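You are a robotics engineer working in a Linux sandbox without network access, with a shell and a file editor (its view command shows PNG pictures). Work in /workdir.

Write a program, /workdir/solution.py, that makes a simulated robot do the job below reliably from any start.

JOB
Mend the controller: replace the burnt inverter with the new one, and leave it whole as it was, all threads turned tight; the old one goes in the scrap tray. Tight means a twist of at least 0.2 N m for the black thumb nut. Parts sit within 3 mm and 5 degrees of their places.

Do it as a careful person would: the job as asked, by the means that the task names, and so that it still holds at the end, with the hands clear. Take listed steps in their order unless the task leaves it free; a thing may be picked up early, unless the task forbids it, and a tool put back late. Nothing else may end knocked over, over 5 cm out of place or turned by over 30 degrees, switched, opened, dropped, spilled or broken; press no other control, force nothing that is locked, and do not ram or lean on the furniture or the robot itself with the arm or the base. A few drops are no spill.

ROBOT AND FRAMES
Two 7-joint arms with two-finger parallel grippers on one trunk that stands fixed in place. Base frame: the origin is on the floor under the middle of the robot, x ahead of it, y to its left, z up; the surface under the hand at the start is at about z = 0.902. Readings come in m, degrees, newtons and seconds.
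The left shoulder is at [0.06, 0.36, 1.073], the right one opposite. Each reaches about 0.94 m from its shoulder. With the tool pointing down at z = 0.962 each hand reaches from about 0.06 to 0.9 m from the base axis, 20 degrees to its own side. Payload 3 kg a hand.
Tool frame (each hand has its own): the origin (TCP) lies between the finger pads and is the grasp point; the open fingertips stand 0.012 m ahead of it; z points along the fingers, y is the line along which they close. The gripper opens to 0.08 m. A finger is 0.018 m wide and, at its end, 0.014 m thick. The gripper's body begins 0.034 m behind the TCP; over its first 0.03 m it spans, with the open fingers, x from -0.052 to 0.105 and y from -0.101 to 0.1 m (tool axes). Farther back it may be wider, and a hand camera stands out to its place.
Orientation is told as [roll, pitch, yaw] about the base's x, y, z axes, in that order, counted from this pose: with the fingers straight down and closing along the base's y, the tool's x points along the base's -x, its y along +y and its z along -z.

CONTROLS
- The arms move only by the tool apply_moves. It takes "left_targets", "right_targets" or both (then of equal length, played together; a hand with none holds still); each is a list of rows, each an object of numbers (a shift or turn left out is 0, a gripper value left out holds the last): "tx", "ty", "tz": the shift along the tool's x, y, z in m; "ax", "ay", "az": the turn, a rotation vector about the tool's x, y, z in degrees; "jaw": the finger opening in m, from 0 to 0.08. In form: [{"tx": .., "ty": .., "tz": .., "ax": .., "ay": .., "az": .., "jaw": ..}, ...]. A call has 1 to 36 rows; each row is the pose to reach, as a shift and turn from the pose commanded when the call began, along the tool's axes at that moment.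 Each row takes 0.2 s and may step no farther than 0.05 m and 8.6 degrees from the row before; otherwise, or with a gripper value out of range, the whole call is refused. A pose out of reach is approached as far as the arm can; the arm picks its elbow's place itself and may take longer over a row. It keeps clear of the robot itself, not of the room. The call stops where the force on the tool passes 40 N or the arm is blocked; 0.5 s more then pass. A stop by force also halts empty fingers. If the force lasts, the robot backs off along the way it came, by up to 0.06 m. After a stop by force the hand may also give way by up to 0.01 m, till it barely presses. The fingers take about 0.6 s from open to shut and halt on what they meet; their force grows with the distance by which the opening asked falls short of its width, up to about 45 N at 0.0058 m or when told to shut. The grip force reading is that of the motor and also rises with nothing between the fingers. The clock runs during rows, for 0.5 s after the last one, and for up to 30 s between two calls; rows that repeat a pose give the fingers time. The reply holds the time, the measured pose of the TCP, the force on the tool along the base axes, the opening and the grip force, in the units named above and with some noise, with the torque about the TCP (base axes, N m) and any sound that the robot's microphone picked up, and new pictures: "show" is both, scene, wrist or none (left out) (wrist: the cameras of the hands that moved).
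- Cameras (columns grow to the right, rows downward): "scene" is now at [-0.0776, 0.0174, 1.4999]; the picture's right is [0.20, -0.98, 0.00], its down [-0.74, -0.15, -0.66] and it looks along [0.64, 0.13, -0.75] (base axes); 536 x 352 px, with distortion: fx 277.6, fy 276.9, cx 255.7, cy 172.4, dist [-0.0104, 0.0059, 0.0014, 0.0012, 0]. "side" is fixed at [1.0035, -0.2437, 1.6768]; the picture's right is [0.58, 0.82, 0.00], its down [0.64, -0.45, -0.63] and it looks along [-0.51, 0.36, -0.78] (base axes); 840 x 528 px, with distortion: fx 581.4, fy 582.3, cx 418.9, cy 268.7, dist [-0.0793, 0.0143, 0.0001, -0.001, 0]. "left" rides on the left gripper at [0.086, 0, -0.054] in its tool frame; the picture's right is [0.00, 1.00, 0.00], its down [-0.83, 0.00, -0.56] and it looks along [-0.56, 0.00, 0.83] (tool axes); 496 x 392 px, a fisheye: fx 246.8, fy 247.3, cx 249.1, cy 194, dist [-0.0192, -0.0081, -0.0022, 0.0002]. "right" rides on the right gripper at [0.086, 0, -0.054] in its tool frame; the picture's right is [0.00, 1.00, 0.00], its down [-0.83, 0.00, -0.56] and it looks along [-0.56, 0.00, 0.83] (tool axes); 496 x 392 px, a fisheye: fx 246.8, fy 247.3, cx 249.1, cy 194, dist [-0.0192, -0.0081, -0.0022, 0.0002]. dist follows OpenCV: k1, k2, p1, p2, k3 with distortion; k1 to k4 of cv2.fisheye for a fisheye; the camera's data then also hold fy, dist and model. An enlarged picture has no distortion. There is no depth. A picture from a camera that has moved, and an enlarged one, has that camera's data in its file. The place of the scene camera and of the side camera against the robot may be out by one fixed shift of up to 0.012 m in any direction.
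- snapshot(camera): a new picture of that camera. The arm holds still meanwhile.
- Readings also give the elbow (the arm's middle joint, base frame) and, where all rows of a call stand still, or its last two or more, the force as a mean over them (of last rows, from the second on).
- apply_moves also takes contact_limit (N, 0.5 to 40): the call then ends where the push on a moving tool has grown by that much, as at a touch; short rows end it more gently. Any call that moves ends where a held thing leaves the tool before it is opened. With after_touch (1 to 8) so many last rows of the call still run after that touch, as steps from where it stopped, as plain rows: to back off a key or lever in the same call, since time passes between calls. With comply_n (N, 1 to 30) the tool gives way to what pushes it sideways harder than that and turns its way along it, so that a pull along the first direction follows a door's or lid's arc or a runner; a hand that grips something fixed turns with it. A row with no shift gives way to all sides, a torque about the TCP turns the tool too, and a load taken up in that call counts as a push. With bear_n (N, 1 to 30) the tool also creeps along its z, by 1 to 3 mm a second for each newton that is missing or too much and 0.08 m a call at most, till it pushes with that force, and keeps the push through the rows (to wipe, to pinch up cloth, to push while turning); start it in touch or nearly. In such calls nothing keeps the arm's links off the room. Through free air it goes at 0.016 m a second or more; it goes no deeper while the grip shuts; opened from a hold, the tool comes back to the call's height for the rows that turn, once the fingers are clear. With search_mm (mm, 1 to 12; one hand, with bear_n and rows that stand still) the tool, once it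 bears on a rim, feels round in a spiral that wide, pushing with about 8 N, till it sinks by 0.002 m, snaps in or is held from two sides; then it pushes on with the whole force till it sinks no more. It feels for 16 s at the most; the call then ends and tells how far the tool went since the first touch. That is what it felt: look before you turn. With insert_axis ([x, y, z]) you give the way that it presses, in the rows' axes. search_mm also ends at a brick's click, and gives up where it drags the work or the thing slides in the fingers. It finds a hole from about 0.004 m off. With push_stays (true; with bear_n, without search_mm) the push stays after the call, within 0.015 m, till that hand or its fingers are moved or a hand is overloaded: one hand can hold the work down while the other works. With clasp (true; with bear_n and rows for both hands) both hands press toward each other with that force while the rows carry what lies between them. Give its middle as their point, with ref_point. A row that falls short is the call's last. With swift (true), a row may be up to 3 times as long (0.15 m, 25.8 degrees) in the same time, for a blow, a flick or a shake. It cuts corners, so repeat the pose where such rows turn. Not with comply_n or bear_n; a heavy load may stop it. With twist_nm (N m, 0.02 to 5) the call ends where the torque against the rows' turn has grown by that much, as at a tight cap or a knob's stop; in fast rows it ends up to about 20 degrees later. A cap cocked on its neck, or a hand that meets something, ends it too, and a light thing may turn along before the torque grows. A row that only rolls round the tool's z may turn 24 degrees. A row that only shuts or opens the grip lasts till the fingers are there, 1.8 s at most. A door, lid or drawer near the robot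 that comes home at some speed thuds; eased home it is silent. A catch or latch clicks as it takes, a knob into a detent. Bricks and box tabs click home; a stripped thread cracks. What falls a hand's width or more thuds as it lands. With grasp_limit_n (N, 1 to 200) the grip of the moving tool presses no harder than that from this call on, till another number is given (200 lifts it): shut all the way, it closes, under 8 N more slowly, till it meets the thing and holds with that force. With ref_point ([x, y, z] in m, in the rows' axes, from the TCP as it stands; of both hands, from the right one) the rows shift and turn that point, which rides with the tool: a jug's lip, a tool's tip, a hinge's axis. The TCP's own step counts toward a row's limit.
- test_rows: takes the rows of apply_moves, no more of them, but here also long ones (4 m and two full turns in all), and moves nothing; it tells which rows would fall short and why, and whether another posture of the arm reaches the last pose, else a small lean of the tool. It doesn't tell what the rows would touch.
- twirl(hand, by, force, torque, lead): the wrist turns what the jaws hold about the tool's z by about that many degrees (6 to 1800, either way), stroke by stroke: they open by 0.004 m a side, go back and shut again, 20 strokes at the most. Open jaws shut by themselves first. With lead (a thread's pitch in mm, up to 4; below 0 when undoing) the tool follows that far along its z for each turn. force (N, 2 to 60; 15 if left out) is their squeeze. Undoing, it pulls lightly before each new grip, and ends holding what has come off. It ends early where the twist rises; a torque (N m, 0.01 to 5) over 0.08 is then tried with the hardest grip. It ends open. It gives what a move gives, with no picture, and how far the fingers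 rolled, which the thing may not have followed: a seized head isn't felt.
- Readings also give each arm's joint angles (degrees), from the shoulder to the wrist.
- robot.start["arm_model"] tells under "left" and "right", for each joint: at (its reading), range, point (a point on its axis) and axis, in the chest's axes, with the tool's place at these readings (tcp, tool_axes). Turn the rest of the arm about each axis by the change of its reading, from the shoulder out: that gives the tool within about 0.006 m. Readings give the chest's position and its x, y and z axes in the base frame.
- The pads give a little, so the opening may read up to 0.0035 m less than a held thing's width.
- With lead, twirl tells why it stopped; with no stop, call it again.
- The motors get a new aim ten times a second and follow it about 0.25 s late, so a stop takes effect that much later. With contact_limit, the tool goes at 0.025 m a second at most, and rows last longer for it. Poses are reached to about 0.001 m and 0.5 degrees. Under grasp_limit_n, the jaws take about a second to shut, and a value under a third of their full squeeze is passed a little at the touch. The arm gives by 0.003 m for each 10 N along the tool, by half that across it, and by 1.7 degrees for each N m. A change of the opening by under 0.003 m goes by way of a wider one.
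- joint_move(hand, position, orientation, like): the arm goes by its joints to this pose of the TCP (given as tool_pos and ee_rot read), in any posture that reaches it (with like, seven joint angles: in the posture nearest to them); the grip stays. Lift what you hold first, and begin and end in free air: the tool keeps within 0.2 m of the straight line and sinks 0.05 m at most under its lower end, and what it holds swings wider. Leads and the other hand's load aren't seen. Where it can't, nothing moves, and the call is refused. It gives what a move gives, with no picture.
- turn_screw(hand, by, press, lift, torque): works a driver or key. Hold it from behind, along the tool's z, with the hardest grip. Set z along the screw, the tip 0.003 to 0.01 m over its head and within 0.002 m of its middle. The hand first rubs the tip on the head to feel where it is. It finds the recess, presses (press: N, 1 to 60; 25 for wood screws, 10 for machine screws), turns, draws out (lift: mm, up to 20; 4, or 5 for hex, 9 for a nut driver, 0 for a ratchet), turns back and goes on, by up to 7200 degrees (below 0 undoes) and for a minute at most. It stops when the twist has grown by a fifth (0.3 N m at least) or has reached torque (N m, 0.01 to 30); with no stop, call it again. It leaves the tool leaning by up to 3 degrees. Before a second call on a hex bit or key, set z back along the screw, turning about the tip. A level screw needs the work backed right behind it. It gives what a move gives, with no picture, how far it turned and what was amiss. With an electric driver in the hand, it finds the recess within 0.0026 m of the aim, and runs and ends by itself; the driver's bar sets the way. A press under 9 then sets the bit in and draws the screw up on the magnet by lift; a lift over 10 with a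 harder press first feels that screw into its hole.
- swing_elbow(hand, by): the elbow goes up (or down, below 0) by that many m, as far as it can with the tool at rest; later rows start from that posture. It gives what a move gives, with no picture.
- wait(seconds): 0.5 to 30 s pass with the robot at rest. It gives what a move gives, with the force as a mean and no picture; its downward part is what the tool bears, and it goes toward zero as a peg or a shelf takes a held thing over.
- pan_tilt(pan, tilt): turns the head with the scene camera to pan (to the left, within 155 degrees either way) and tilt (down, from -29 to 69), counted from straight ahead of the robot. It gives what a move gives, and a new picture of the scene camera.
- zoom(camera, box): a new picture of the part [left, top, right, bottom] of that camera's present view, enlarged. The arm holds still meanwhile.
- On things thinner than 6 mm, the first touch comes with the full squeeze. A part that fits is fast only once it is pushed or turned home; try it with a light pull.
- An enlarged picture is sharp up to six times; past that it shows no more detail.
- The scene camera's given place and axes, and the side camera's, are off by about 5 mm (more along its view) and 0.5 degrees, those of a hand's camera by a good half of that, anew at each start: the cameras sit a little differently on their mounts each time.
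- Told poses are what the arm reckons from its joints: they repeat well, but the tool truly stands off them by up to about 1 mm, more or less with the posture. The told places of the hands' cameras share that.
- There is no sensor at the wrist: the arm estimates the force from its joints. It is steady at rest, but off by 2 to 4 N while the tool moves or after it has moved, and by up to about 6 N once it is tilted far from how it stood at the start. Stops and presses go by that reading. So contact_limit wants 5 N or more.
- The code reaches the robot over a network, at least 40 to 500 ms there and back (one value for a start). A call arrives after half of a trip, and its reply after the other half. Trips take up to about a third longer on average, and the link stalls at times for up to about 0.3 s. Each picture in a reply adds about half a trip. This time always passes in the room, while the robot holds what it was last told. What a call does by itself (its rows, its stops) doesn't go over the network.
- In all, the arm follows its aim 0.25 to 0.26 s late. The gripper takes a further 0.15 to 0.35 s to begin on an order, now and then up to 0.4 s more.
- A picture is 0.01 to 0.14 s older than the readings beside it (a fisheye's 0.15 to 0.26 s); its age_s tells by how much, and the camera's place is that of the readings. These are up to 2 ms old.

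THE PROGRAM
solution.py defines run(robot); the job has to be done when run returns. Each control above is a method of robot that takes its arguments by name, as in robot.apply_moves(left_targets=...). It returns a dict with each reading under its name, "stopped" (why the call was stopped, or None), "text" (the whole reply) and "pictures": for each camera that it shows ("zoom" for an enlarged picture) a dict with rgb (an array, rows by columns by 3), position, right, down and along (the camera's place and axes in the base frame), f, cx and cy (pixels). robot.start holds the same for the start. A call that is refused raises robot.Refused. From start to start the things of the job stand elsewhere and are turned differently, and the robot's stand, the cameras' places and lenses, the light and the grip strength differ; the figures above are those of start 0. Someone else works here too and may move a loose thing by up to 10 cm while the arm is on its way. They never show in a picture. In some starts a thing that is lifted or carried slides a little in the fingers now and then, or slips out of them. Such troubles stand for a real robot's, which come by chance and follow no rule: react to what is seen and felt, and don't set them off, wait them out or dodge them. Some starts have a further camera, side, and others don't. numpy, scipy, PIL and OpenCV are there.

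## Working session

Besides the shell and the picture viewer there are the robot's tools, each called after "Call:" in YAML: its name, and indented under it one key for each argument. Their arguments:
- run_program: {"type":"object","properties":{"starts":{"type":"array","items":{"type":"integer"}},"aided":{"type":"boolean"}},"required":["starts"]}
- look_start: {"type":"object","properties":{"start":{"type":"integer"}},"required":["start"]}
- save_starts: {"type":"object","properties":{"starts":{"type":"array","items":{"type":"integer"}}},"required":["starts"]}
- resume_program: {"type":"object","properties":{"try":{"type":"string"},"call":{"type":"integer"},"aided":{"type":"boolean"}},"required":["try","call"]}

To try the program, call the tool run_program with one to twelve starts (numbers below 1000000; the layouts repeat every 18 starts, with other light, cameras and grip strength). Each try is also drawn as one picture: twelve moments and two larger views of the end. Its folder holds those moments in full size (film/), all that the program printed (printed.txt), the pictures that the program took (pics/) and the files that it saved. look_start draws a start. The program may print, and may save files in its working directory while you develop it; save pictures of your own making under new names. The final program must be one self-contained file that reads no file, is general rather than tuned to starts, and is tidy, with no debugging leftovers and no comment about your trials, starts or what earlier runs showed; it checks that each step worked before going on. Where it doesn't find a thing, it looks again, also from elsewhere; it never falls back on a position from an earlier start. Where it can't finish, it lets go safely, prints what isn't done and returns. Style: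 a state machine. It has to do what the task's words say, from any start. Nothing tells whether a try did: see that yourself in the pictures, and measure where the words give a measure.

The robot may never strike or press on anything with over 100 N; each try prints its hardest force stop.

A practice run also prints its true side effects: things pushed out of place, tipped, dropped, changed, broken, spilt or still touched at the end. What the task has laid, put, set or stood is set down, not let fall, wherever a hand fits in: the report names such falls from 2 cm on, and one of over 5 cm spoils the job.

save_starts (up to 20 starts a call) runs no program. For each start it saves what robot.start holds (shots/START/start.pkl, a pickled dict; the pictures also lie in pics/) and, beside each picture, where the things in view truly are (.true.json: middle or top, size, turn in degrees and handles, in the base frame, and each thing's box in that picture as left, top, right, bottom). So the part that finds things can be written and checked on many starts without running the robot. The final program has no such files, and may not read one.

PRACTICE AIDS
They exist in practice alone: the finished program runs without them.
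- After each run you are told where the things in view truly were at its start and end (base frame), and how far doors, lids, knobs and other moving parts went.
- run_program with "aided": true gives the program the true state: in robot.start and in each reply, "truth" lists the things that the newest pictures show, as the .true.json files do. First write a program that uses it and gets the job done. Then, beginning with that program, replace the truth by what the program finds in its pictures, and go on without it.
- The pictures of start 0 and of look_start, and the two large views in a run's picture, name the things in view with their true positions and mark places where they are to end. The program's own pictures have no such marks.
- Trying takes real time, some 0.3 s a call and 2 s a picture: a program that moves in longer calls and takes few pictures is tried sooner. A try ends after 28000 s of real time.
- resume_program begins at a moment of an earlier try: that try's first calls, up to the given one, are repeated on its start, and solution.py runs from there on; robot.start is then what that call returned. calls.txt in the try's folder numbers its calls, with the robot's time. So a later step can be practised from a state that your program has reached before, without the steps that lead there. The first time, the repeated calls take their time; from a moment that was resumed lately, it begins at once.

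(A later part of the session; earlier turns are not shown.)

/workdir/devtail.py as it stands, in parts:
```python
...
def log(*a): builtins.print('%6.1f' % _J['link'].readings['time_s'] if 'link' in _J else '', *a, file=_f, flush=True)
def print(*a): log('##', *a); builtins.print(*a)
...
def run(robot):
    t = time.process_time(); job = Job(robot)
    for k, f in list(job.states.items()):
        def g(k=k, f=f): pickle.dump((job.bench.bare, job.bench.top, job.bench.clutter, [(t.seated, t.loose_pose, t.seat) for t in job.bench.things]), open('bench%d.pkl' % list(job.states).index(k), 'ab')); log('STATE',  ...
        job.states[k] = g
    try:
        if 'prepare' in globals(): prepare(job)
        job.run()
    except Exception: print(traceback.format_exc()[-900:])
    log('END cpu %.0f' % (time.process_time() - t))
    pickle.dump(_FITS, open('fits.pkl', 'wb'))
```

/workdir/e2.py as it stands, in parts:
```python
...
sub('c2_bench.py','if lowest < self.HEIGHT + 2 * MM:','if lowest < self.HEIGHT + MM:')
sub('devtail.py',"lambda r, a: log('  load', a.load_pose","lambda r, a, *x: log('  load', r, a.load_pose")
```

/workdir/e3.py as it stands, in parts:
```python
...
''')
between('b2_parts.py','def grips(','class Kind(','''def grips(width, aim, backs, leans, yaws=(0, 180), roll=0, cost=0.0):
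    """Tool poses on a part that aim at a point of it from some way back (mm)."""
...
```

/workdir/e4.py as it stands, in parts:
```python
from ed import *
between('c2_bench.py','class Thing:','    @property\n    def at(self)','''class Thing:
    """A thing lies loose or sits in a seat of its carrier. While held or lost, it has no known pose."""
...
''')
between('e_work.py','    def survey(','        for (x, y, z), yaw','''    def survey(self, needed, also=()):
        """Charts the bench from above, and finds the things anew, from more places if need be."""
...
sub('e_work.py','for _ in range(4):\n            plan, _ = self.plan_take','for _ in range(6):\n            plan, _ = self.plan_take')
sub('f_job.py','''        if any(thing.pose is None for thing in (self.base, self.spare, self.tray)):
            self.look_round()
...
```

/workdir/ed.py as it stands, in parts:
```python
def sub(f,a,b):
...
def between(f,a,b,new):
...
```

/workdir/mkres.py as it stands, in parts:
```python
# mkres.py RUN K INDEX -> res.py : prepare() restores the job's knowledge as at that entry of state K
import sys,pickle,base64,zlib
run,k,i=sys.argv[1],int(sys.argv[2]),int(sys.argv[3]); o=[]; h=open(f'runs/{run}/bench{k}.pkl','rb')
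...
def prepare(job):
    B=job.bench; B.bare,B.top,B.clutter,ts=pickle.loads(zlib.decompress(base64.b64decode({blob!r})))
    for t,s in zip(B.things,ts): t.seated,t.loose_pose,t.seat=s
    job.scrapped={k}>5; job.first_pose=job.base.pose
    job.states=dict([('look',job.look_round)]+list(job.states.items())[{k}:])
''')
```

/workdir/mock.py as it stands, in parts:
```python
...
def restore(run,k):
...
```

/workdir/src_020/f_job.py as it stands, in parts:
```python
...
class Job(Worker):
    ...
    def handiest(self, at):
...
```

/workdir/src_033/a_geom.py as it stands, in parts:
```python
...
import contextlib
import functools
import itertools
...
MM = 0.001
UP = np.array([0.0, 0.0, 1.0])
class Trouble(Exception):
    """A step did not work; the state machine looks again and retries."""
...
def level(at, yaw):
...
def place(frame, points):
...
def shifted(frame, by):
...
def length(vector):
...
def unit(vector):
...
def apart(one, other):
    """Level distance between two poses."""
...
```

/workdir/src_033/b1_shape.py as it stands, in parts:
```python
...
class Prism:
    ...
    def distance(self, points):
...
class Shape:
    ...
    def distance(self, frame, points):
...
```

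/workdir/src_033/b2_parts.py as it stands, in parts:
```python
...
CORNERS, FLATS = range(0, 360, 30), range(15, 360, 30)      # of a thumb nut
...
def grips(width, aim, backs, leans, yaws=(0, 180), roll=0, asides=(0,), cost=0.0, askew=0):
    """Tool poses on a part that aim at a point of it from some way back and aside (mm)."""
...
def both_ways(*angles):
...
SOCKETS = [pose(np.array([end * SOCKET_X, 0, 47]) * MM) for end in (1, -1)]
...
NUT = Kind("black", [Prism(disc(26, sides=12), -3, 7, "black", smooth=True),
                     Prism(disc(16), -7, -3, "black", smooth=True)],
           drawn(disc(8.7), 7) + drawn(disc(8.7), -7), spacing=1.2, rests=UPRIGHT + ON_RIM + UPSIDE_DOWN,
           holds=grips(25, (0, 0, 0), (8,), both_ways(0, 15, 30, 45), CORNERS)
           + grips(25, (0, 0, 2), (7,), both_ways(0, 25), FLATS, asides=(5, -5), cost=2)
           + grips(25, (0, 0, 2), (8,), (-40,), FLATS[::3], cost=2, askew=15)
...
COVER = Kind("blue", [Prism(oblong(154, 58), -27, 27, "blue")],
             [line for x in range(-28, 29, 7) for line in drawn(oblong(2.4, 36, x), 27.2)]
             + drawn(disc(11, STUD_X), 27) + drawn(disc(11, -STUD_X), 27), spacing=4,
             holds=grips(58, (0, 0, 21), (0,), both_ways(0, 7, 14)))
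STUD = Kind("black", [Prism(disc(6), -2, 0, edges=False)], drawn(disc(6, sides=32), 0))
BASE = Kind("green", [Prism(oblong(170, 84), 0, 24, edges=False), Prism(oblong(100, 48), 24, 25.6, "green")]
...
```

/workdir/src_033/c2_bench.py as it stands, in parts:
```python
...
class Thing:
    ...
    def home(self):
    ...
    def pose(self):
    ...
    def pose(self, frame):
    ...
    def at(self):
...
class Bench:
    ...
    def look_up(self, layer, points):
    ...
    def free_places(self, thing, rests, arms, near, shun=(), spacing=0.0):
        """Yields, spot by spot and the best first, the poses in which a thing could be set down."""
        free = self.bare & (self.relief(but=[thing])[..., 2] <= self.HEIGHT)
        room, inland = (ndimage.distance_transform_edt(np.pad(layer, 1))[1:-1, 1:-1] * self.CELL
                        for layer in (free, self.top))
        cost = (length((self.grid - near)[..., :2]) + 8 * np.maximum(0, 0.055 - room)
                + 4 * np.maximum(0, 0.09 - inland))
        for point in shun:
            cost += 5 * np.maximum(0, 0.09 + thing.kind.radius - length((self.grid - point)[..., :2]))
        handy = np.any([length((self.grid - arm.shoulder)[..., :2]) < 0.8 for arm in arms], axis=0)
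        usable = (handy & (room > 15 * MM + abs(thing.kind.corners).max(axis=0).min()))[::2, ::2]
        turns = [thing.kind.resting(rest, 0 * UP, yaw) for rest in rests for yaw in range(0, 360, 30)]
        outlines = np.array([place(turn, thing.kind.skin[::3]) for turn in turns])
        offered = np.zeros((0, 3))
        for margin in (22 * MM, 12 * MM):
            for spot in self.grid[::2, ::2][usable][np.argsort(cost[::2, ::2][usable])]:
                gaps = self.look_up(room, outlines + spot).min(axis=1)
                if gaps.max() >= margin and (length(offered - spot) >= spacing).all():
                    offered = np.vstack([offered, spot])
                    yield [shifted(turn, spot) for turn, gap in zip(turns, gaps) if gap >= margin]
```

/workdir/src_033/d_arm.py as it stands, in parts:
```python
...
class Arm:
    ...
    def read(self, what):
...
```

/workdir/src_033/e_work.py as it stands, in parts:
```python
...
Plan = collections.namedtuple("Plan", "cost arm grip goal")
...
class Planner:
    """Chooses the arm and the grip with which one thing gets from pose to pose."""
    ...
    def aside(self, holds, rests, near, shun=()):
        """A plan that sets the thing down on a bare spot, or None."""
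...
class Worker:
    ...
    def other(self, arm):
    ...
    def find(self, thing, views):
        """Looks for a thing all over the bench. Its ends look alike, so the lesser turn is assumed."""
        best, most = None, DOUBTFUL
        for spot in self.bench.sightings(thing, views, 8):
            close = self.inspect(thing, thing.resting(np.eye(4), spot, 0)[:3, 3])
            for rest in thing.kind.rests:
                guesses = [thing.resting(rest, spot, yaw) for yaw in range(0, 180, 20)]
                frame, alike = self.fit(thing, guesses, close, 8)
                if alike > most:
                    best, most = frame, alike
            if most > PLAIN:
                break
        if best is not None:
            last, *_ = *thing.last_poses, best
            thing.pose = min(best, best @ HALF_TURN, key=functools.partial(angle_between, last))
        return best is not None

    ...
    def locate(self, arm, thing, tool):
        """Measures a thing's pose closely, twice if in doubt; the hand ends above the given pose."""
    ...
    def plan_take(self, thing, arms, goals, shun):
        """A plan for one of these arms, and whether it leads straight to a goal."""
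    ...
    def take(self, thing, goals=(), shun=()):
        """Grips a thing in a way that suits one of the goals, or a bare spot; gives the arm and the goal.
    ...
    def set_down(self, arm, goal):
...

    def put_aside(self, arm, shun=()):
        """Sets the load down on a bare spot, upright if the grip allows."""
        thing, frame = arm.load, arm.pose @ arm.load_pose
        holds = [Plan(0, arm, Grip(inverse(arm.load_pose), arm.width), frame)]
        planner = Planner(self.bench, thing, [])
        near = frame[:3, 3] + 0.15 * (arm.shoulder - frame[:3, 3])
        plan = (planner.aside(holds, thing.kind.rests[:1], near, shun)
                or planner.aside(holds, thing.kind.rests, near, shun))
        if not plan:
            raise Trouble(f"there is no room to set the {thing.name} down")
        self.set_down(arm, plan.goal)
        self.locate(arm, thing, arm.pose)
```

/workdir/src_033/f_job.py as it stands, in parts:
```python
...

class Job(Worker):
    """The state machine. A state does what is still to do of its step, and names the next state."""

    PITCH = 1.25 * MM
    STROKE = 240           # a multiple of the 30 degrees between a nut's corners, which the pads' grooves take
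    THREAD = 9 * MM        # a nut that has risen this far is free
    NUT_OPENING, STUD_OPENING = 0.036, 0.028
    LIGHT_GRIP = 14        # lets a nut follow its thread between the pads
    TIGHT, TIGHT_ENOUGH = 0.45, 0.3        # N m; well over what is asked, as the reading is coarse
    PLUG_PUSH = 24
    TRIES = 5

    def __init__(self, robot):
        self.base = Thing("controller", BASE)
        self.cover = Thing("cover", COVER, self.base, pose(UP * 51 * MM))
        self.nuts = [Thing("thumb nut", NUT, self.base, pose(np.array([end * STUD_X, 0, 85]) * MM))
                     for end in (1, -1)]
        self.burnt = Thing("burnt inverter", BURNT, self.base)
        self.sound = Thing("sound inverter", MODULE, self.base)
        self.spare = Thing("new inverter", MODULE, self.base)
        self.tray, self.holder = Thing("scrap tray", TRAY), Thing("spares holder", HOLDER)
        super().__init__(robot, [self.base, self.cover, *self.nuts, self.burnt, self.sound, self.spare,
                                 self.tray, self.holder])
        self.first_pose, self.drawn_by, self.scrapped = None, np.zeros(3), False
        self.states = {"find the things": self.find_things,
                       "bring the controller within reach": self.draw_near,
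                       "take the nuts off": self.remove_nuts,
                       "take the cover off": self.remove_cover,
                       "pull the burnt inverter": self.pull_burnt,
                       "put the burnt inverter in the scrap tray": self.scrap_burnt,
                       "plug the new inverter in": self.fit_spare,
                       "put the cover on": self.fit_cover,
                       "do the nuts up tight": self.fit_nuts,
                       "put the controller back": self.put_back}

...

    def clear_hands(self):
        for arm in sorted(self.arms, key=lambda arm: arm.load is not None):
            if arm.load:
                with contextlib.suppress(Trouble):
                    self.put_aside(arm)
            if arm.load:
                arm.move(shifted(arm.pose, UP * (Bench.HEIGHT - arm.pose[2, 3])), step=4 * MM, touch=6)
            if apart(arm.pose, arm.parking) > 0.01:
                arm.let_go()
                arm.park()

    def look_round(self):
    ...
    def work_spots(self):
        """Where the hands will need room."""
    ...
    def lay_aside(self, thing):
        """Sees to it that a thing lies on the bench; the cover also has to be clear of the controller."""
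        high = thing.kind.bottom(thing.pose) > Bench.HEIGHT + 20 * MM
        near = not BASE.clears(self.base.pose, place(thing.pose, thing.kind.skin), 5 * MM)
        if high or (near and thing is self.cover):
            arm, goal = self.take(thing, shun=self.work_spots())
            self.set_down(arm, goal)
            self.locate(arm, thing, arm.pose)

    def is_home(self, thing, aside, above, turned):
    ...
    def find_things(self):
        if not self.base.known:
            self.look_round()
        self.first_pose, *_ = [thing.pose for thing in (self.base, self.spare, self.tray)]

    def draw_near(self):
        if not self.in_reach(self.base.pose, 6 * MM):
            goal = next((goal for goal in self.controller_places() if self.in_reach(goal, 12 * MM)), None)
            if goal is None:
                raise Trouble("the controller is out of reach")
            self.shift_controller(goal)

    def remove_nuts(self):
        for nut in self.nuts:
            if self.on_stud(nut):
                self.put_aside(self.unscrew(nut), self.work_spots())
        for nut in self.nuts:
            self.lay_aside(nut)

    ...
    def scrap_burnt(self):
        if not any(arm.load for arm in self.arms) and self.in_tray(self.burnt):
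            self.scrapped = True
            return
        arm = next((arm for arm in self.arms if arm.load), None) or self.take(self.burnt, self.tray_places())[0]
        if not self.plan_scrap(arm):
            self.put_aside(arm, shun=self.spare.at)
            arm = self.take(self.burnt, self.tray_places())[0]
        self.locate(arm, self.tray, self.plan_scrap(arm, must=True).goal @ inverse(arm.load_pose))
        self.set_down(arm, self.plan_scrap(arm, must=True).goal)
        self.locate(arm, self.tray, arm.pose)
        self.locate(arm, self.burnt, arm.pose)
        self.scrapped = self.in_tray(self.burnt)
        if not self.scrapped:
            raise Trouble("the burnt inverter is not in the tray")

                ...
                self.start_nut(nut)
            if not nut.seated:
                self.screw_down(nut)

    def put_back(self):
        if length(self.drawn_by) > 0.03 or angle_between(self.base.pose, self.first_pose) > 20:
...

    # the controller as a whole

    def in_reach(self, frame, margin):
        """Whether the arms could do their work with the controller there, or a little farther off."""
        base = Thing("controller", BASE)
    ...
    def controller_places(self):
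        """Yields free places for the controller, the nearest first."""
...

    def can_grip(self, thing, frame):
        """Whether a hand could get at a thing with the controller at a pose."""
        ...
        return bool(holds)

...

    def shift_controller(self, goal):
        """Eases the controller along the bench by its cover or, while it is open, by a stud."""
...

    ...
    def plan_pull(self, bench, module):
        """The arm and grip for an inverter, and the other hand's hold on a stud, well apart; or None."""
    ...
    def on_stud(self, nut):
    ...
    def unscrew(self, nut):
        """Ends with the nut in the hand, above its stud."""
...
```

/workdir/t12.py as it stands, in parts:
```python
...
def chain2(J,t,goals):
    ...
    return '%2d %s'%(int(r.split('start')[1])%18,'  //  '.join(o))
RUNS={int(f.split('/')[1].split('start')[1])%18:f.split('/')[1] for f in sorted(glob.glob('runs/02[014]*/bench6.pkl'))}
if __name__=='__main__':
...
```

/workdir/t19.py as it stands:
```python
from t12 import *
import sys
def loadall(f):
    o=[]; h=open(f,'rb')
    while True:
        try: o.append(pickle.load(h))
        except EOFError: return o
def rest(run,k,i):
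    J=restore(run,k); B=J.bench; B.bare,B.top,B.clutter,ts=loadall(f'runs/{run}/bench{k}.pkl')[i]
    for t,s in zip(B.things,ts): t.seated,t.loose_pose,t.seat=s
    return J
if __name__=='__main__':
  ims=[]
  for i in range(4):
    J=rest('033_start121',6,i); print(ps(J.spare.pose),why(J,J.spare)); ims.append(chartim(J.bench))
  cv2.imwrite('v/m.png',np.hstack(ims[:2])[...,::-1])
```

View /workdir/v/m.png

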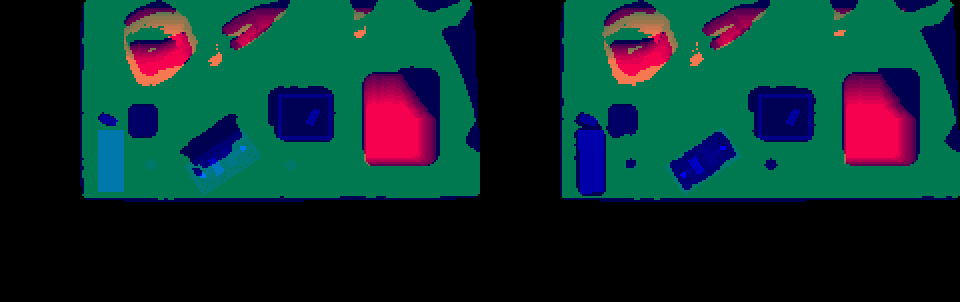

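```bash
cd /workdir
cat > e5.py <<'E'
from ed import *
between('c2_bench.py','        cost = (length((self.grid - near)','        handy =','''        away = np.min([np.ones(room.shape)] + [length((self.grid - point)[..., :2]) for point in shun], axis=0)
        cost = (length((self.grid - near)[..., :2]) + 8 * np.maximum(0, 0.055 - room)
                + 4 * np.maximum(0, 0.09 - inland) + 5 * np.maximum(0, 0.09 + thing.kind.radius - away))
''')
sub('c2_bench.py','''        for margin in (22 * MM, 12 * MM):
''','''        for margin, berth in np.array([(22, 50), (12, 55), (12, 0)]) * MM:
            space = np.minimum(room, away - berth)
''')
sub('c2_bench.py','gaps = self.look_up(room, outlines + spot)','gaps = self.look_up(space, outlines + spot)')
between('f_job.py','    def can_grip','    def shift_controller','''    def can_grip(self, thing, other, frame):
        """Whether a hand could get at a thing if another were at a pose."""
        actual, other.pose = other.pose, frame
        holds = Planner(self.bench, thing, itertools.product(self.arms, thing.kind.grips)).holds(thing.pose)
        other.pose = actual
        return bool(holds)

    def make_room(self, thing):
        """Moves the loose cover or the controller away from a thing, if that lets a hand get at it."""
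        cover_loose = thing is not self.cover and not self.cover.seated
        if cover_loose and self.can_grip(thing, self.cover, shifted(self.cover.pose, -UP)):
            self.move_aside(self.cover, [thing.at])
            return
        for goal in self.controller_places():
            short_of_it = shifted(goal, 8 * MM * unit(self.base.at - goal[:3, 3]))
            if all(self.can_grip(thing, self.base, end) for end in (short_of_it, goal)) and self.in_reach(goal, 6 * MM):
                self.shift_controller(goal)
                return
        super().make_room(thing)

''')
sub('f_job.py','''            arm, goal = self.take(thing, shun=self.work_spots())
            self.set_down(arm, goal)
            self.locate(arm, thing, arm.pose)
''','''            self.move_aside(thing, self.work_spots())
''')
sub('e_work.py','''    def put_aside(self''','''    def move_aside(self, thing, shun):
        arm, goal = self.take(thing, shun=shun)
        self.set_down(arm, goal)
        self.locate(arm, thing, arm.pose)

    def put_aside(self''')
sub('f_job.py','self.put_aside(arm, shun=self.spare.at)','self.put_aside(arm, self.work_spots())')
E
python e5.py; sed -i "s#runs/02\[014\]\*/bench6.pkl#runs/0[23][01349]*/bench8.pkl#; s#for f in sorted(glob.glob(\(.*\)))}#for f in sorted(glob.glob(\1)) if f[5:8] not in ('023','030','031')}#" t12.py; grep RUNS= t12.py; cat > t20.py <<'E'
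from t19 import *
def one(r):
    J=restore(r,3); p,d=J.plan_take(J.cover,J.arms,(),J.work_spots()); J.cover.seated=False; J.cover.pose=p.goal
    return '%s %s %s d_spare %.0f'%(r,d,ps(p.goal),COVER.distance(p.goal,[J.spare.at])[0]*1000)
with Pool(2) as p:
    for l in p.imap(one,[RUNS[k] for k in sorted(RUNS)]): print(l,flush=True)
E
export OMP_NUM_THREADS=1; python t20.py; nohup python t18.py "[(L,w,s) for s in (0,1) for w in 'cnm' for L in range(18)]" > /tmp/t18.txt 2>&1 &
```

```text
RUNS={int(f.split('/')[1].split('start')[1])%18:f.split('/')[1] for f in sorted(glob.glob('runs/0[23][01349]*/bench8.pkl')) if f[5:8] not in ('023','030','031')}
029_start108 True (840.0 -190.0 929.0 y60.0 t0.0) d_spare 236
029_start109 True (800.0 -80.0 929.0 y-30.0 t0.0) d_spare 132
029_start110 True (850.0 -250.0 929.0 y60.0 t0.0) d_spare 124
024_start39 True (810.0 -110.0 929.0 y150.0 t0.0) d_spare 140
033_start112 True (590.0 -240.0 929.0 y90.0 t0.0) d_spare 336
020_start5 True (790.0 -110.0 929.0 y60.0 t0.0) d_spare 262
033_start114 True (590.0 290.0 929.0 y90.0 t0.0) d_spare 233
020_start7 True (640.0 -230.0 929.0 y90.0 t0.0) d_spare 304
021_start8 True (830.0 -170.0 929.0 y60.0 t0.0) d_spare 397
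033_start117 True (640.0 130.0 929.0 y90.0 t0.0) d_spare 100
021_start10 True (610.0 350.0 929.0 y30.0 t0.0) d_spare 289
021_start11 True (590.0 -230.0 929.0 y90.0 t0.0) d_spare 296
033_start138 True (610.0 -230.0 929.0 y150.0 t0.0) d_spare 277
033_start121 True (700.0 320.0 929.0 y180.0 t0.0) d_spare 24
033_start122 True (650.0 -160.0 929.0 y90.0 t0.0) d_spare 426
021_start15 True (590.0 -160.0 929.0 y90.0 t0.0) d_spare 175
029_start124 True (590.0 -130.0 929.0 y90.0 t0.0) d_spare 222
029_start125 True (590.0 -210.0 929.0 y90.0 t0.0) d_spare 331
```

```bash
sleep 560; grep -c . /tmp/t18.txt; grep -E "FAIL|Error" /tmp/t18.txt | sed 's/ | /|/g' | cut -c1-150
```

```text
108
(1, 'c', 0) [ 839. -145.] [ -42. -210.] -|-|-|-|-|-|-|-|FAIL  1s
(2, 'c', 0) [ 887. -220.] [-288. -180.] -|-|-|-|-|-|-|-|FAIL  1s
(3, 'c', 0) [ 890. -163.] [-193. -237.] -|-|-|-|-|-|-|-|FAIL  1s
(5, 'c', 0) [801. -39.] [-226.   14.] -|-|-|-|-|-|-|-|FAIL  1s
(0, 'c', 1) [ 870. -247.] [-259. -305.] -|-|-|-|-|-|-|-|FAIL  1s
(1, 'c', 1) [ 835. -146.] [ -44. -208.] -|-|-|-|-|-|-|-|FAIL  2s
(2, 'c', 1) [ 923. -256.] [-333. -203.] -|-|-|-|-|-|-|-|FAIL  2s
(3, 'c', 1) [845. -86.] [-113. -195.] -|-|-|-|-|-|-|-|FAIL  2s
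(7, 'n', 1) [ 731. -108.] [-117.   18.] -|-|-|-|-|-|-|-|FAIL  45s
```

```bash
cd /workdir && cat > e5.py <<'E'
from ed import *
between('c2_bench.py','        cost = (length((self.grid - near)','        turns =','''        reach = np.min([length((self.grid - arm.shoulder)[..., :2]) for arm in arms], axis=0)
        wants = ((8, 0.055 - room), (4, 0.09 - inland), (5, 0.09 + thing.kind.radius - away), (5, reach - 0.66))
        cost = length((self.grid - near)[..., :2]) + sum(weight * np.maximum(0, lack) for weight, lack in wants)
        usable = ((reach < 0.8) & (room > 12 * MM + abs(thing.kind.corners).max(axis=0).min()))[::2, ::2]
''')
sub('f_job.py','''        for nut in self.nuts:
            if self.on_stud(nut):
                self.put_aside(self.unscrew(nut), self.work_spots())
''','''        shun = self.work_spots()
        if plan := self.plan_take(self.cover, self.arms, (), shun)[0]:       # the best spot is kept for the cover
            shun.extend(place(plan.goal, [(x, 0, 0) for x in both_ways(0, 0.055)]))
        for nut in self.nuts:
            if self.on_stud(nut):
                self.put_aside(self.unscrew(nut), shun)
''')
sub('b2_parts.py','''holds=grips(58, (0, 0, 21), (0,), both_ways(0, 7, 14)))''','''holds=grips(58, (0, 0, 21), (0,), both_ways(0, 7, 14))
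             + [grip for x in (0, 35, -35) for grip in grips(58, (x, 0, 21), (0,), both_ways(0, 12, 25), cost=5)])''')
E
python e5.py; cat > t20.py <<'E'
from t19 import *
def one(r):
    J=restore(r,2); p,d=J.plan_take(J.cover,J.arms,(),J.work_spots())
    sh=J.work_spots()+list(place(p.goal, [(x, 0, 0) for x in both_ways(0, 0.055)])); o=[]
    for n in J.nuts:
        a=J.handiest(n.at); q=Planner(J.bench,n,[]).aside([Plan(0,a,NUT.grips[0],n.pose)],NUT.rests[:1],n.at+.15*(a.shoulder-n.at),sh); n.seated=False; n.pose=q.goal; o.append('%s r%.2f'%((n.at[:2]*1000).round(),length((n.at-a.shoulder)[:2])))
    p2,d=J.plan_take(J.cover,J.arms,(),J.work_spots())
    return '%2d %s %s c%.0f r%.2f d_spare %.0f %s'%(int(r.split('start')[1])%18,ps(p2.goal),apart(p.goal,p2.goal)<.03,p2.grip.cost,length((p2.goal[:3,3]-p2.arm.shoulder)[:2]),COVER.distance(p2.goal,[J.spare.at])[0]*1000,o)
with Pool(2) as p:
    for l in p.imap(one,[RUNS[k] for k in sorted(RUNS)]): print(l,flush=True)
E
export OMP_NUM_THREADS=1; python t20.py
```

```text
 0 (610.0 -230.0 929.0 y150.0 t0.0) True c0 r0.57 d_spare 293 ['[590. 260.] r0.54', '[ 580. -310.] r0.52']
 1 (590.0 240.0 929.0 y90.0 t0.0) True c0 r0.54 d_spare 121 ['[600.  80.] r0.61', '[ 590. -190.] r0.56']
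 2 (590.0 -260.0 929.0 y90.0 t0.0) True c0 r0.54 d_spare 204 ['[590. 200.] r0.55', '[ 560. -100.] r0.56']
 3 (590.0 -250.0 929.0 y90.0 t0.0) True c0 r0.54 d_spare 294 ['[590. 210.] r0.55', '[ 560. -100.] r0.56']
 4 (590.0 0.0 929.0 y90.0 t0.0) True c0 r0.64 d_spare 96 ['[630. 270.] r0.58', '[ 590. -160.] r0.57']
 5 (630.0 -200.0 929.0 y180.0 t0.0) True c0 r0.59 d_spare 487 ['[590. 270.] r0.54', '[570.  40.] r0.60']
 6 (590.0 290.0 929.0 y90.0 t0.0) True c0 r0.53 d_spare 233 ['[590. 130.] r0.58', '[590. -90.] r0.60']
 7 (620.0 10.0 929.0 y90.0 t0.0) True c0 r0.67 d_spare 163 ['[660. 160.] r0.63', '[ 650. -150.] r0.63']
 8 (560.0 -70.0 929.0 y90.0 t0.0) True c0 r0.66 d_spare 183 ['[620. 260.] r0.57', '[690. 280.] r0.64']
 9 (640.0 -360.0 929.0 y90.0 t0.0) True c0 r0.58 d_spare 236 ['[ 640. -150.] r0.62', '[ 640. -220.] r0.60']
10 (600.0 340.0 929.0 y90.0 t0.0) True c0 r0.54 d_spare 173 ['[560. 200.] r0.52', '[540. 120.] r0.54']
11 (590.0 -230.0 929.0 y90.0 t0.0) True c0 r0.55 d_spare 296 ['[590. 250.] r0.54', '[580. -70.] r0.60']
12 (610.0 -230.0 929.0 y120.0 t0.0) True c0 r0.56 d_spare 275 ['[590. 210.] r0.55', '[560. -80.] r0.57']
13 (690.0 -210.0 929.0 y90.0 t0.0) True c0 r0.65 d_spare 458 ['[690. 220.] r0.65', '[650. -60.] r0.66']
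14 (630.0 130.0 929.0 y90.0 t0.0) True c0 r0.61 d_spare 136 ['[650. 290.] r0.59', '[610. -20.] r0.67']
15 (590.0 -160.0 929.0 y90.0 t0.0) True c0 r0.57 d_spare 175 ['[590. 250.] r0.54', '[690. 170.] r0.66']
16 (590.0 -140.0 929.0 y90.0 t0.0) True c0 r0.73 d_spare 222 ['[580. 240.] r0.53', '[560. 170.] r0.54']
17 (590.0 -190.0 929.0 y90.0 t0.0) True c0 r0.56 d_spare 311 ['[570. 280.] r0.52', '[570. -40.] r0.60']
```

```bash
cd /workdir && cat > t20.py <<'E'
from t19 import *
cv2.setNumThreads(1)
def opened(r):
    J=restore(r,2); p,d=J.plan_take(J.cover,J.arms,(),J.work_spots())
    sh=J.work_spots()+list(place(p.goal, [(x, 0, 0) for x in both_ways(0, 0.055)]))
    for n in J.nuts:
        a=J.handiest(n.at); q=Planner(J.bench,n,[]).aside([Plan(0,a,NUT.grips[0],n.pose)],NUT.rests[:1],n.at+.15*(a.shoulder-n.at),sh); n.seated=False; n.pose=q.goal
    p2,d=J.plan_take(J.cover,J.arms,(),J.work_spots()); J.cover.seated=False; J.cover.pose=p2.goal
    K=restore(r,5); s=min(SOCKETS,key=lambda s:apart(J.base.pose@s,K.base.pose@K.burnt.seat))
    J.burnt.seat=J.spare.seat=s; J.sound.seat=SOCKETS[s is SOCKETS[0]]; J.burnt.seated=J.sound.seated=True
    return J
def one(r):
    J=opened(r); o=[]
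    pl=J.plan_pull(J.bench,J.burnt); o.append('PULLFAIL' if not pl else 'pull %s %.0f help %.0f'%(pl[0].name[0],np.degrees(np.arcsin(pl[1].frame[2,0])),np.degrees(np.arcsin(pl[2][2,0]))))
    J.burnt.seated=False
    o.append(chain2(J,J.spare,lambda:[J.spare.home])); J.spare.seated=True
    o.append(chain2(J,J.cover,lambda:[J.cover.home])); J.cover.seated=True
    for t in J.nuts: o.append(chain2(J,t,lambda:[t.home@level((0,0,0),y) for y in CORNERS])); t.seated=True
    return '%2d %s'%(int(r.split('start')[1])%18,' // '.join(o))
if __name__=='__main__':
  with Pool(2) as p:
    for l in p.imap(one,[RUNS[k] for k in sorted(RUNS)]): print(l.replace(' t0','').replace('  0s',''),flush=True)
E
export OMP_NUM_THREADS=1; python t20.py 2>&1 | grep -v -i "warn\|lambda"
```

```text
 0 pull r -10 help -50 // l w38 20>20 // r w58 0>0 // l w25 0>0 // r w25 0>0
 1 pull r -10 help -40 // shift[  0. -10.] | r w16 45>45 | r w38 0>0  13s // l w58 0>0 // l w25 0>0 // r w25 0>0
 2 pull r -10 help -50 // - | - | - | r w16 30>30 | l w38 0>0  30s // r w58 0>0 // l w25 0>0 // r w25 0>0
 3 pull r -10 help -50 // l w38 10>10 // r w58 0>0 // l w25 0>0 // l w25 0>0
 4 pull r -10 help -50 // l w38 0>0 // r w58 0>0 // l w25 0>0 // r w25 0>0
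 5 pull r -10 help -50 // l w38 0>0 // r w58 0>0 // l w25 0>0 // r w25 0>0
 6 pull r -10 help -50 // l w38 20>20 // l w58 0>0 // l w25 0>0 // r w25 0>0
 7 pull r -10 help -50 // l w38 30>30 // r w58 14>14 // l w25 0>0 // r w25 0>0
 8 pull r -10 help -50 // l w38 0>0 // l w58 0>0 // l w25 0>0 // l w25 0>0
 9 pull r -10 help -50 // r w38 10>10 // r w58 0>0 // r w25 0>0 // r w25 0>0
10 pull r -10 help -50 // l w38 20>20 // l w58 0>0 // l w25 0>0 // r w25 0>0
11 pull r -10 help -40 // l w38 0>0 // r w58 0>0 // l w25 0>0 // r w25 0>0
12 pull r -10 help -50 // shift[ 10. -17.] | l w16 45>45 | l w38 0>0  14s // r w58 0>0 // l w25 0>0 // r w25 0>0
13 pull r -10 help -50 // l w16 15>15 // r w58 0>0 // l w25 0>0 // r w25 0>0
14 pull l -30 help -50 // l w38 0>0 // l w58 0>0 // l w25 0>0 // l w25 0>0
15 pull r -10 help -50 // l w38 20>20 | l w38 0>0  12s // r w58 0>0 // l w25 0>0 // l w25 0>0
16 pull r -10 help -50 // l w16 30>30 | l w38 0>0  11s // l w58 0>0 // l w25 0>0 // l w25 0>0
17 pull r -10 help -50 // l w38 20>20 t90 | l w38 30>60 | l w38 0>0  48s // r w58 0>0 // l w25 0>0 // r w25 0>0
```

```bash
cd /workdir && cat > e5.py <<'E'
from ed import *
sub('a_geom.py','import functools','import enum\nimport functools')
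sub('f_job.py','''class Job(Worker):
    """The state machine. A state does what is still to do of its step, and names the next state."""
''','''class State(enum.Enum):
    FIND = "find the things"
    DRAW_NEAR = "bring the controller within reach"
    NUTS_OFF = "take the nuts off"
    COVER_OFF = "take the cover off"
    PULL = "pull the burnt inverter"
    SCRAP = "put the burnt inverter in the scrap tray"
    PLUG = "plug the new inverter in"
    COVER_ON = "put the cover on"
    NUTS_ON = "do the nuts up tight"
    PUT_BACK = "leave the controller in its place"
    RECOVER = "clear the hands and look again"
    DONE = "done"


class Job(Worker):
    """The state machine. Each state does what is still to do of its step, and checks the outcome."""
''')
between('f_job.py','        self.states = {','    def clear_hands','''        self.machine = {State.FIND: (self.find_things, State.DRAW_NEAR),
                        State.DRAW_NEAR: (self.draw_near, State.NUTS_OFF),
                        State.NUTS_OFF: (self.remove_nuts, State.COVER_OFF),
                        State.COVER_OFF: (self.remove_cover, State.PULL),
                        State.PULL: (self.pull_burnt, State.SCRAP),
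                        State.SCRAP: (self.scrap_burnt, State.PLUG),
                        State.PLUG: (self.fit_spare, State.COVER_ON),
                        State.COVER_ON: (self.fit_cover, State.NUTS_ON),
                        State.NUTS_ON: (self.fit_nuts, State.PUT_BACK),
                        State.PUT_BACK: (self.put_back, State.DONE),
                        State.RECOVER: (self.recover, None)}

    def run(self):
        """Trouble in a step leads to RECOVER, and from there back to that step."""
        state = step = State.FIND
        troubles = collections.Counter()
        while state is not State.DONE and troubles[step] < self.TRIES:
            action, following = self.machine[state]
            try:
                action()
                state = step = following or step
            except Trouble as trouble:
                print(f"{state.value}: {trouble}")
                troubles[step] += 1
                state = State.RECOVER
        with contextlib.suppress(Trouble):
            self.clear_hands()
        self.report(step)

    def report(self, step):
        undone = []
        while step is not State.DONE:
            undone.append(step.value)
            _, step = self.machine[step]
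        print("Not done: " + "; ".join(undone) if undone else "The controller is mended.")

''')
sub('f_job.py','''        self.first_pose, *_ = [thing.pose for thing in (self.base, self.spare, self.tray)]
''','''        missing = [thing.name for thing in (self.base, self.spare, self.tray) if not thing.known]
        if missing:
            raise Trouble("not to be seen: " + ", ".join(missing))
        self.first_pose = self.base.pose
''')
sub('f_job.py','''    # the controller as a whole
''','''    def recover(self):
        self.clear_hands()
        self.look_round()
        if self.first_pose is not None and not (self.spare.seated and all(nut.seated for nut in self.nuts)):
            self.draw_near(margin=-10 * MM)

    # the controller as a whole
''')
sub('f_job.py','''    def draw_near(self):
        if not self.in_reach(self.base.pose, 6 * MM):''','''    def draw_near(self, margin=6 * MM):
        if not self.in_reach(self.base.pose, margin):''')
sub('f_job.py','TRIES = 5','TRIES = 7')
sub('e_work.py','''            last, *_ = *thing.last_poses, best
''','''            last = thing.last_poses[0] if thing.last_poses else best
''')
s=open('devtail.py').read()
s=s.replace("for k, f in list(job.states.items()):","for k, (f, nx) in list(job.machine.items()):").replace("list(job.states).index(k)","list(State).index(k)").replace("log('STATE', k,","log('STATE', k.value,").replace("job.states[k] = g","job.machine[k] = (g, nx)")
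open('devtail.py','w').write(s)
s=open('mkres.py').read()
s=s.replace("job.states=dict([('look',job.look_round)]+list(job.states.items())[{k}:])","job.machine[State.FIND]=(job.look_round,list(State)[{k}])")
open('mkres.py','w').write(s)
E
python e5.py; awk 'length>120{print FILENAME":"FNR": "$0}' src/*.py
```

```text
src/d_arm.py:101:             bend = self.CRANK + np.arccos(min(1, (span ** 2 + self.FORE ** 2 - self.UPPER ** 2) / (2 * span * self.FORE)))
src/f_job.py:357:                 options += [(pull.cost + strain / 2 - 30 * gap, pull, hold) for gap, strain, hold in gaps if gap > Arm.GAP]
```

```bash
cd /workdir && cat > e5.py <<'E'
from ed import *
sub('f_job.py','''        if self.first_pose is not None and not (self.spare.seated and all(nut.seated for nut in self.nuts)):
            self.draw_near(margin=-10 * MM)
''','''        if self.first_pose is not None and apart(self.base.pose, shifted(self.first_pose, self.drawn_by)) > 0.02:
            self.draw_near()
''')
sub('f_job.py','''    def draw_near(self, margin=6 * MM):
        if not self.in_reach(self.base.pose, margin):''','''    def draw_near(self):
        if not self.in_reach(self.base.pose, 6 * MM):''')
sub('d_arm.py','''            bend = self.CRANK + np.arccos(min(1, (span ** 2 + self.FORE ** 2 - self.UPPER ** 2) / (2 * span * self.FORE)))
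''','''            cosine = (span ** 2 + self.FORE ** 2 - self.UPPER ** 2) / (2 * span * self.FORE)
            bend = self.CRANK + np.arccos(min(1, cosine))
''')
sub('f_job.py','''pull, hold) for gap, strain, hold in gaps if''','''pull, hold)
                            for gap, strain, hold in gaps if''')
E
python e5.py; ./build.sh; grep -h "tighten True" runs/033*/log.txt | sed 's#/\[\]/\[\]##g' | cut -c16-170
```

```text
1846 solution.py
n True 17 T0.15 24.8/13/0.12 24.8/14/0.28 24.8/12/0.40 24.1/12/0.46 23.5/12/0.48 23.5/12/0.45 23.5/13/0.49 23.5/13/0.96 23.5/13/0.75
n True 30 T-0.17 24.5/11/-0.17 24.5/12/-0.13 24.5/12/0.02 24.1/10/0.05 23.5/10/0.02 23.5/12/0.22 23.5/11/0.23 23.5/13/0.41 23.5/12/0.63
n True 18 T0.02 24.7/14/0.00 24.7/16/0.07 24.2/13/0.06 23.4/13/0.01 23.4/13/0.30 23.4/14/0.42 23.4/13/0.49 23.4/13/0.62 23.4/11/0.66
n True 15 T0.12 35.6/0/0.13 35.6/1/0.08 23.4/14/0.13 23.4/16/0.39 23.4/16/0.42 23.4/13/0.38 23.4/15/0.51 23.4/14/0.79 23.4/16/0.72
n True 37 T-0.04 24.9/15/0.12 24.9/14/0.24 24.9/13/0.17 24.9/15/0.34 24.6/14/0.00 23.7/15/0.05 23.4/15/0.31 23.4/14/0.59 23.4/14/0.51
n True 12 T-0.01 36.3/1/0.07 36.3/0/-0.06 36.3/-1/0.01 36.3/1/-0.07 36.3/0/0.07 24.0/14/-0.02 23.4/15/0.58 23.4/15/0.52 23.4/14/0.85
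n True 37 T-0.00 23.6/12/0.07 23.6/10/0.17 23.4/10/0.09 23.4/8/0.29 23.4/9/0.30 23.4/9/0.31 23.6/9/0.45 23.6/9/0.57 24.4/8/0.64
n True 18 T0.03 23.7/16/-0.03 23.6/14/0.01 23.6/13/-0.04 23.6/13/0.22 23.4/14/0.24 23.4/12/0.34 23.4/13/0.48 23.6/11/0.51 23.6/12/0.56
n True 22 T0.05 23.4/16/0.04 23.4/15/0.09 23.4/15/0.03 23.4/15/0.13 23.4/16/0.25 23.4/15/0.32 23.4/15/0.52 23.4/15/0.68 23.4/14/0.64
n True 30 T0.03 23.4/17/0.02 23.4/15/0.08 23.4/16/0.10 23.4/15/0.22 23.4/17/0.19 23.4/14/0.34 23.4/14/0.41 23.4/17/0.56 23.4/16/0.57
n True 17 T-0.09 23.3/13/-0.10 23.3/15/-0.08 23.3/14/0.35 23.3/14/0.09 23.3/14/0.34 23.4/14/0.35 23.4/15/0.35 23.7/13/0.65 24.5/11/0.52
n True 21 T0.01 23.3/13/0.02 23.3/13/-0.06 23.3/13/0.21 23.3/13/0.17 23.3/15/0.33 23.3/14/0.35 23.4/12/0.52 23.4/12/0.60 23.9/11/0.66
```

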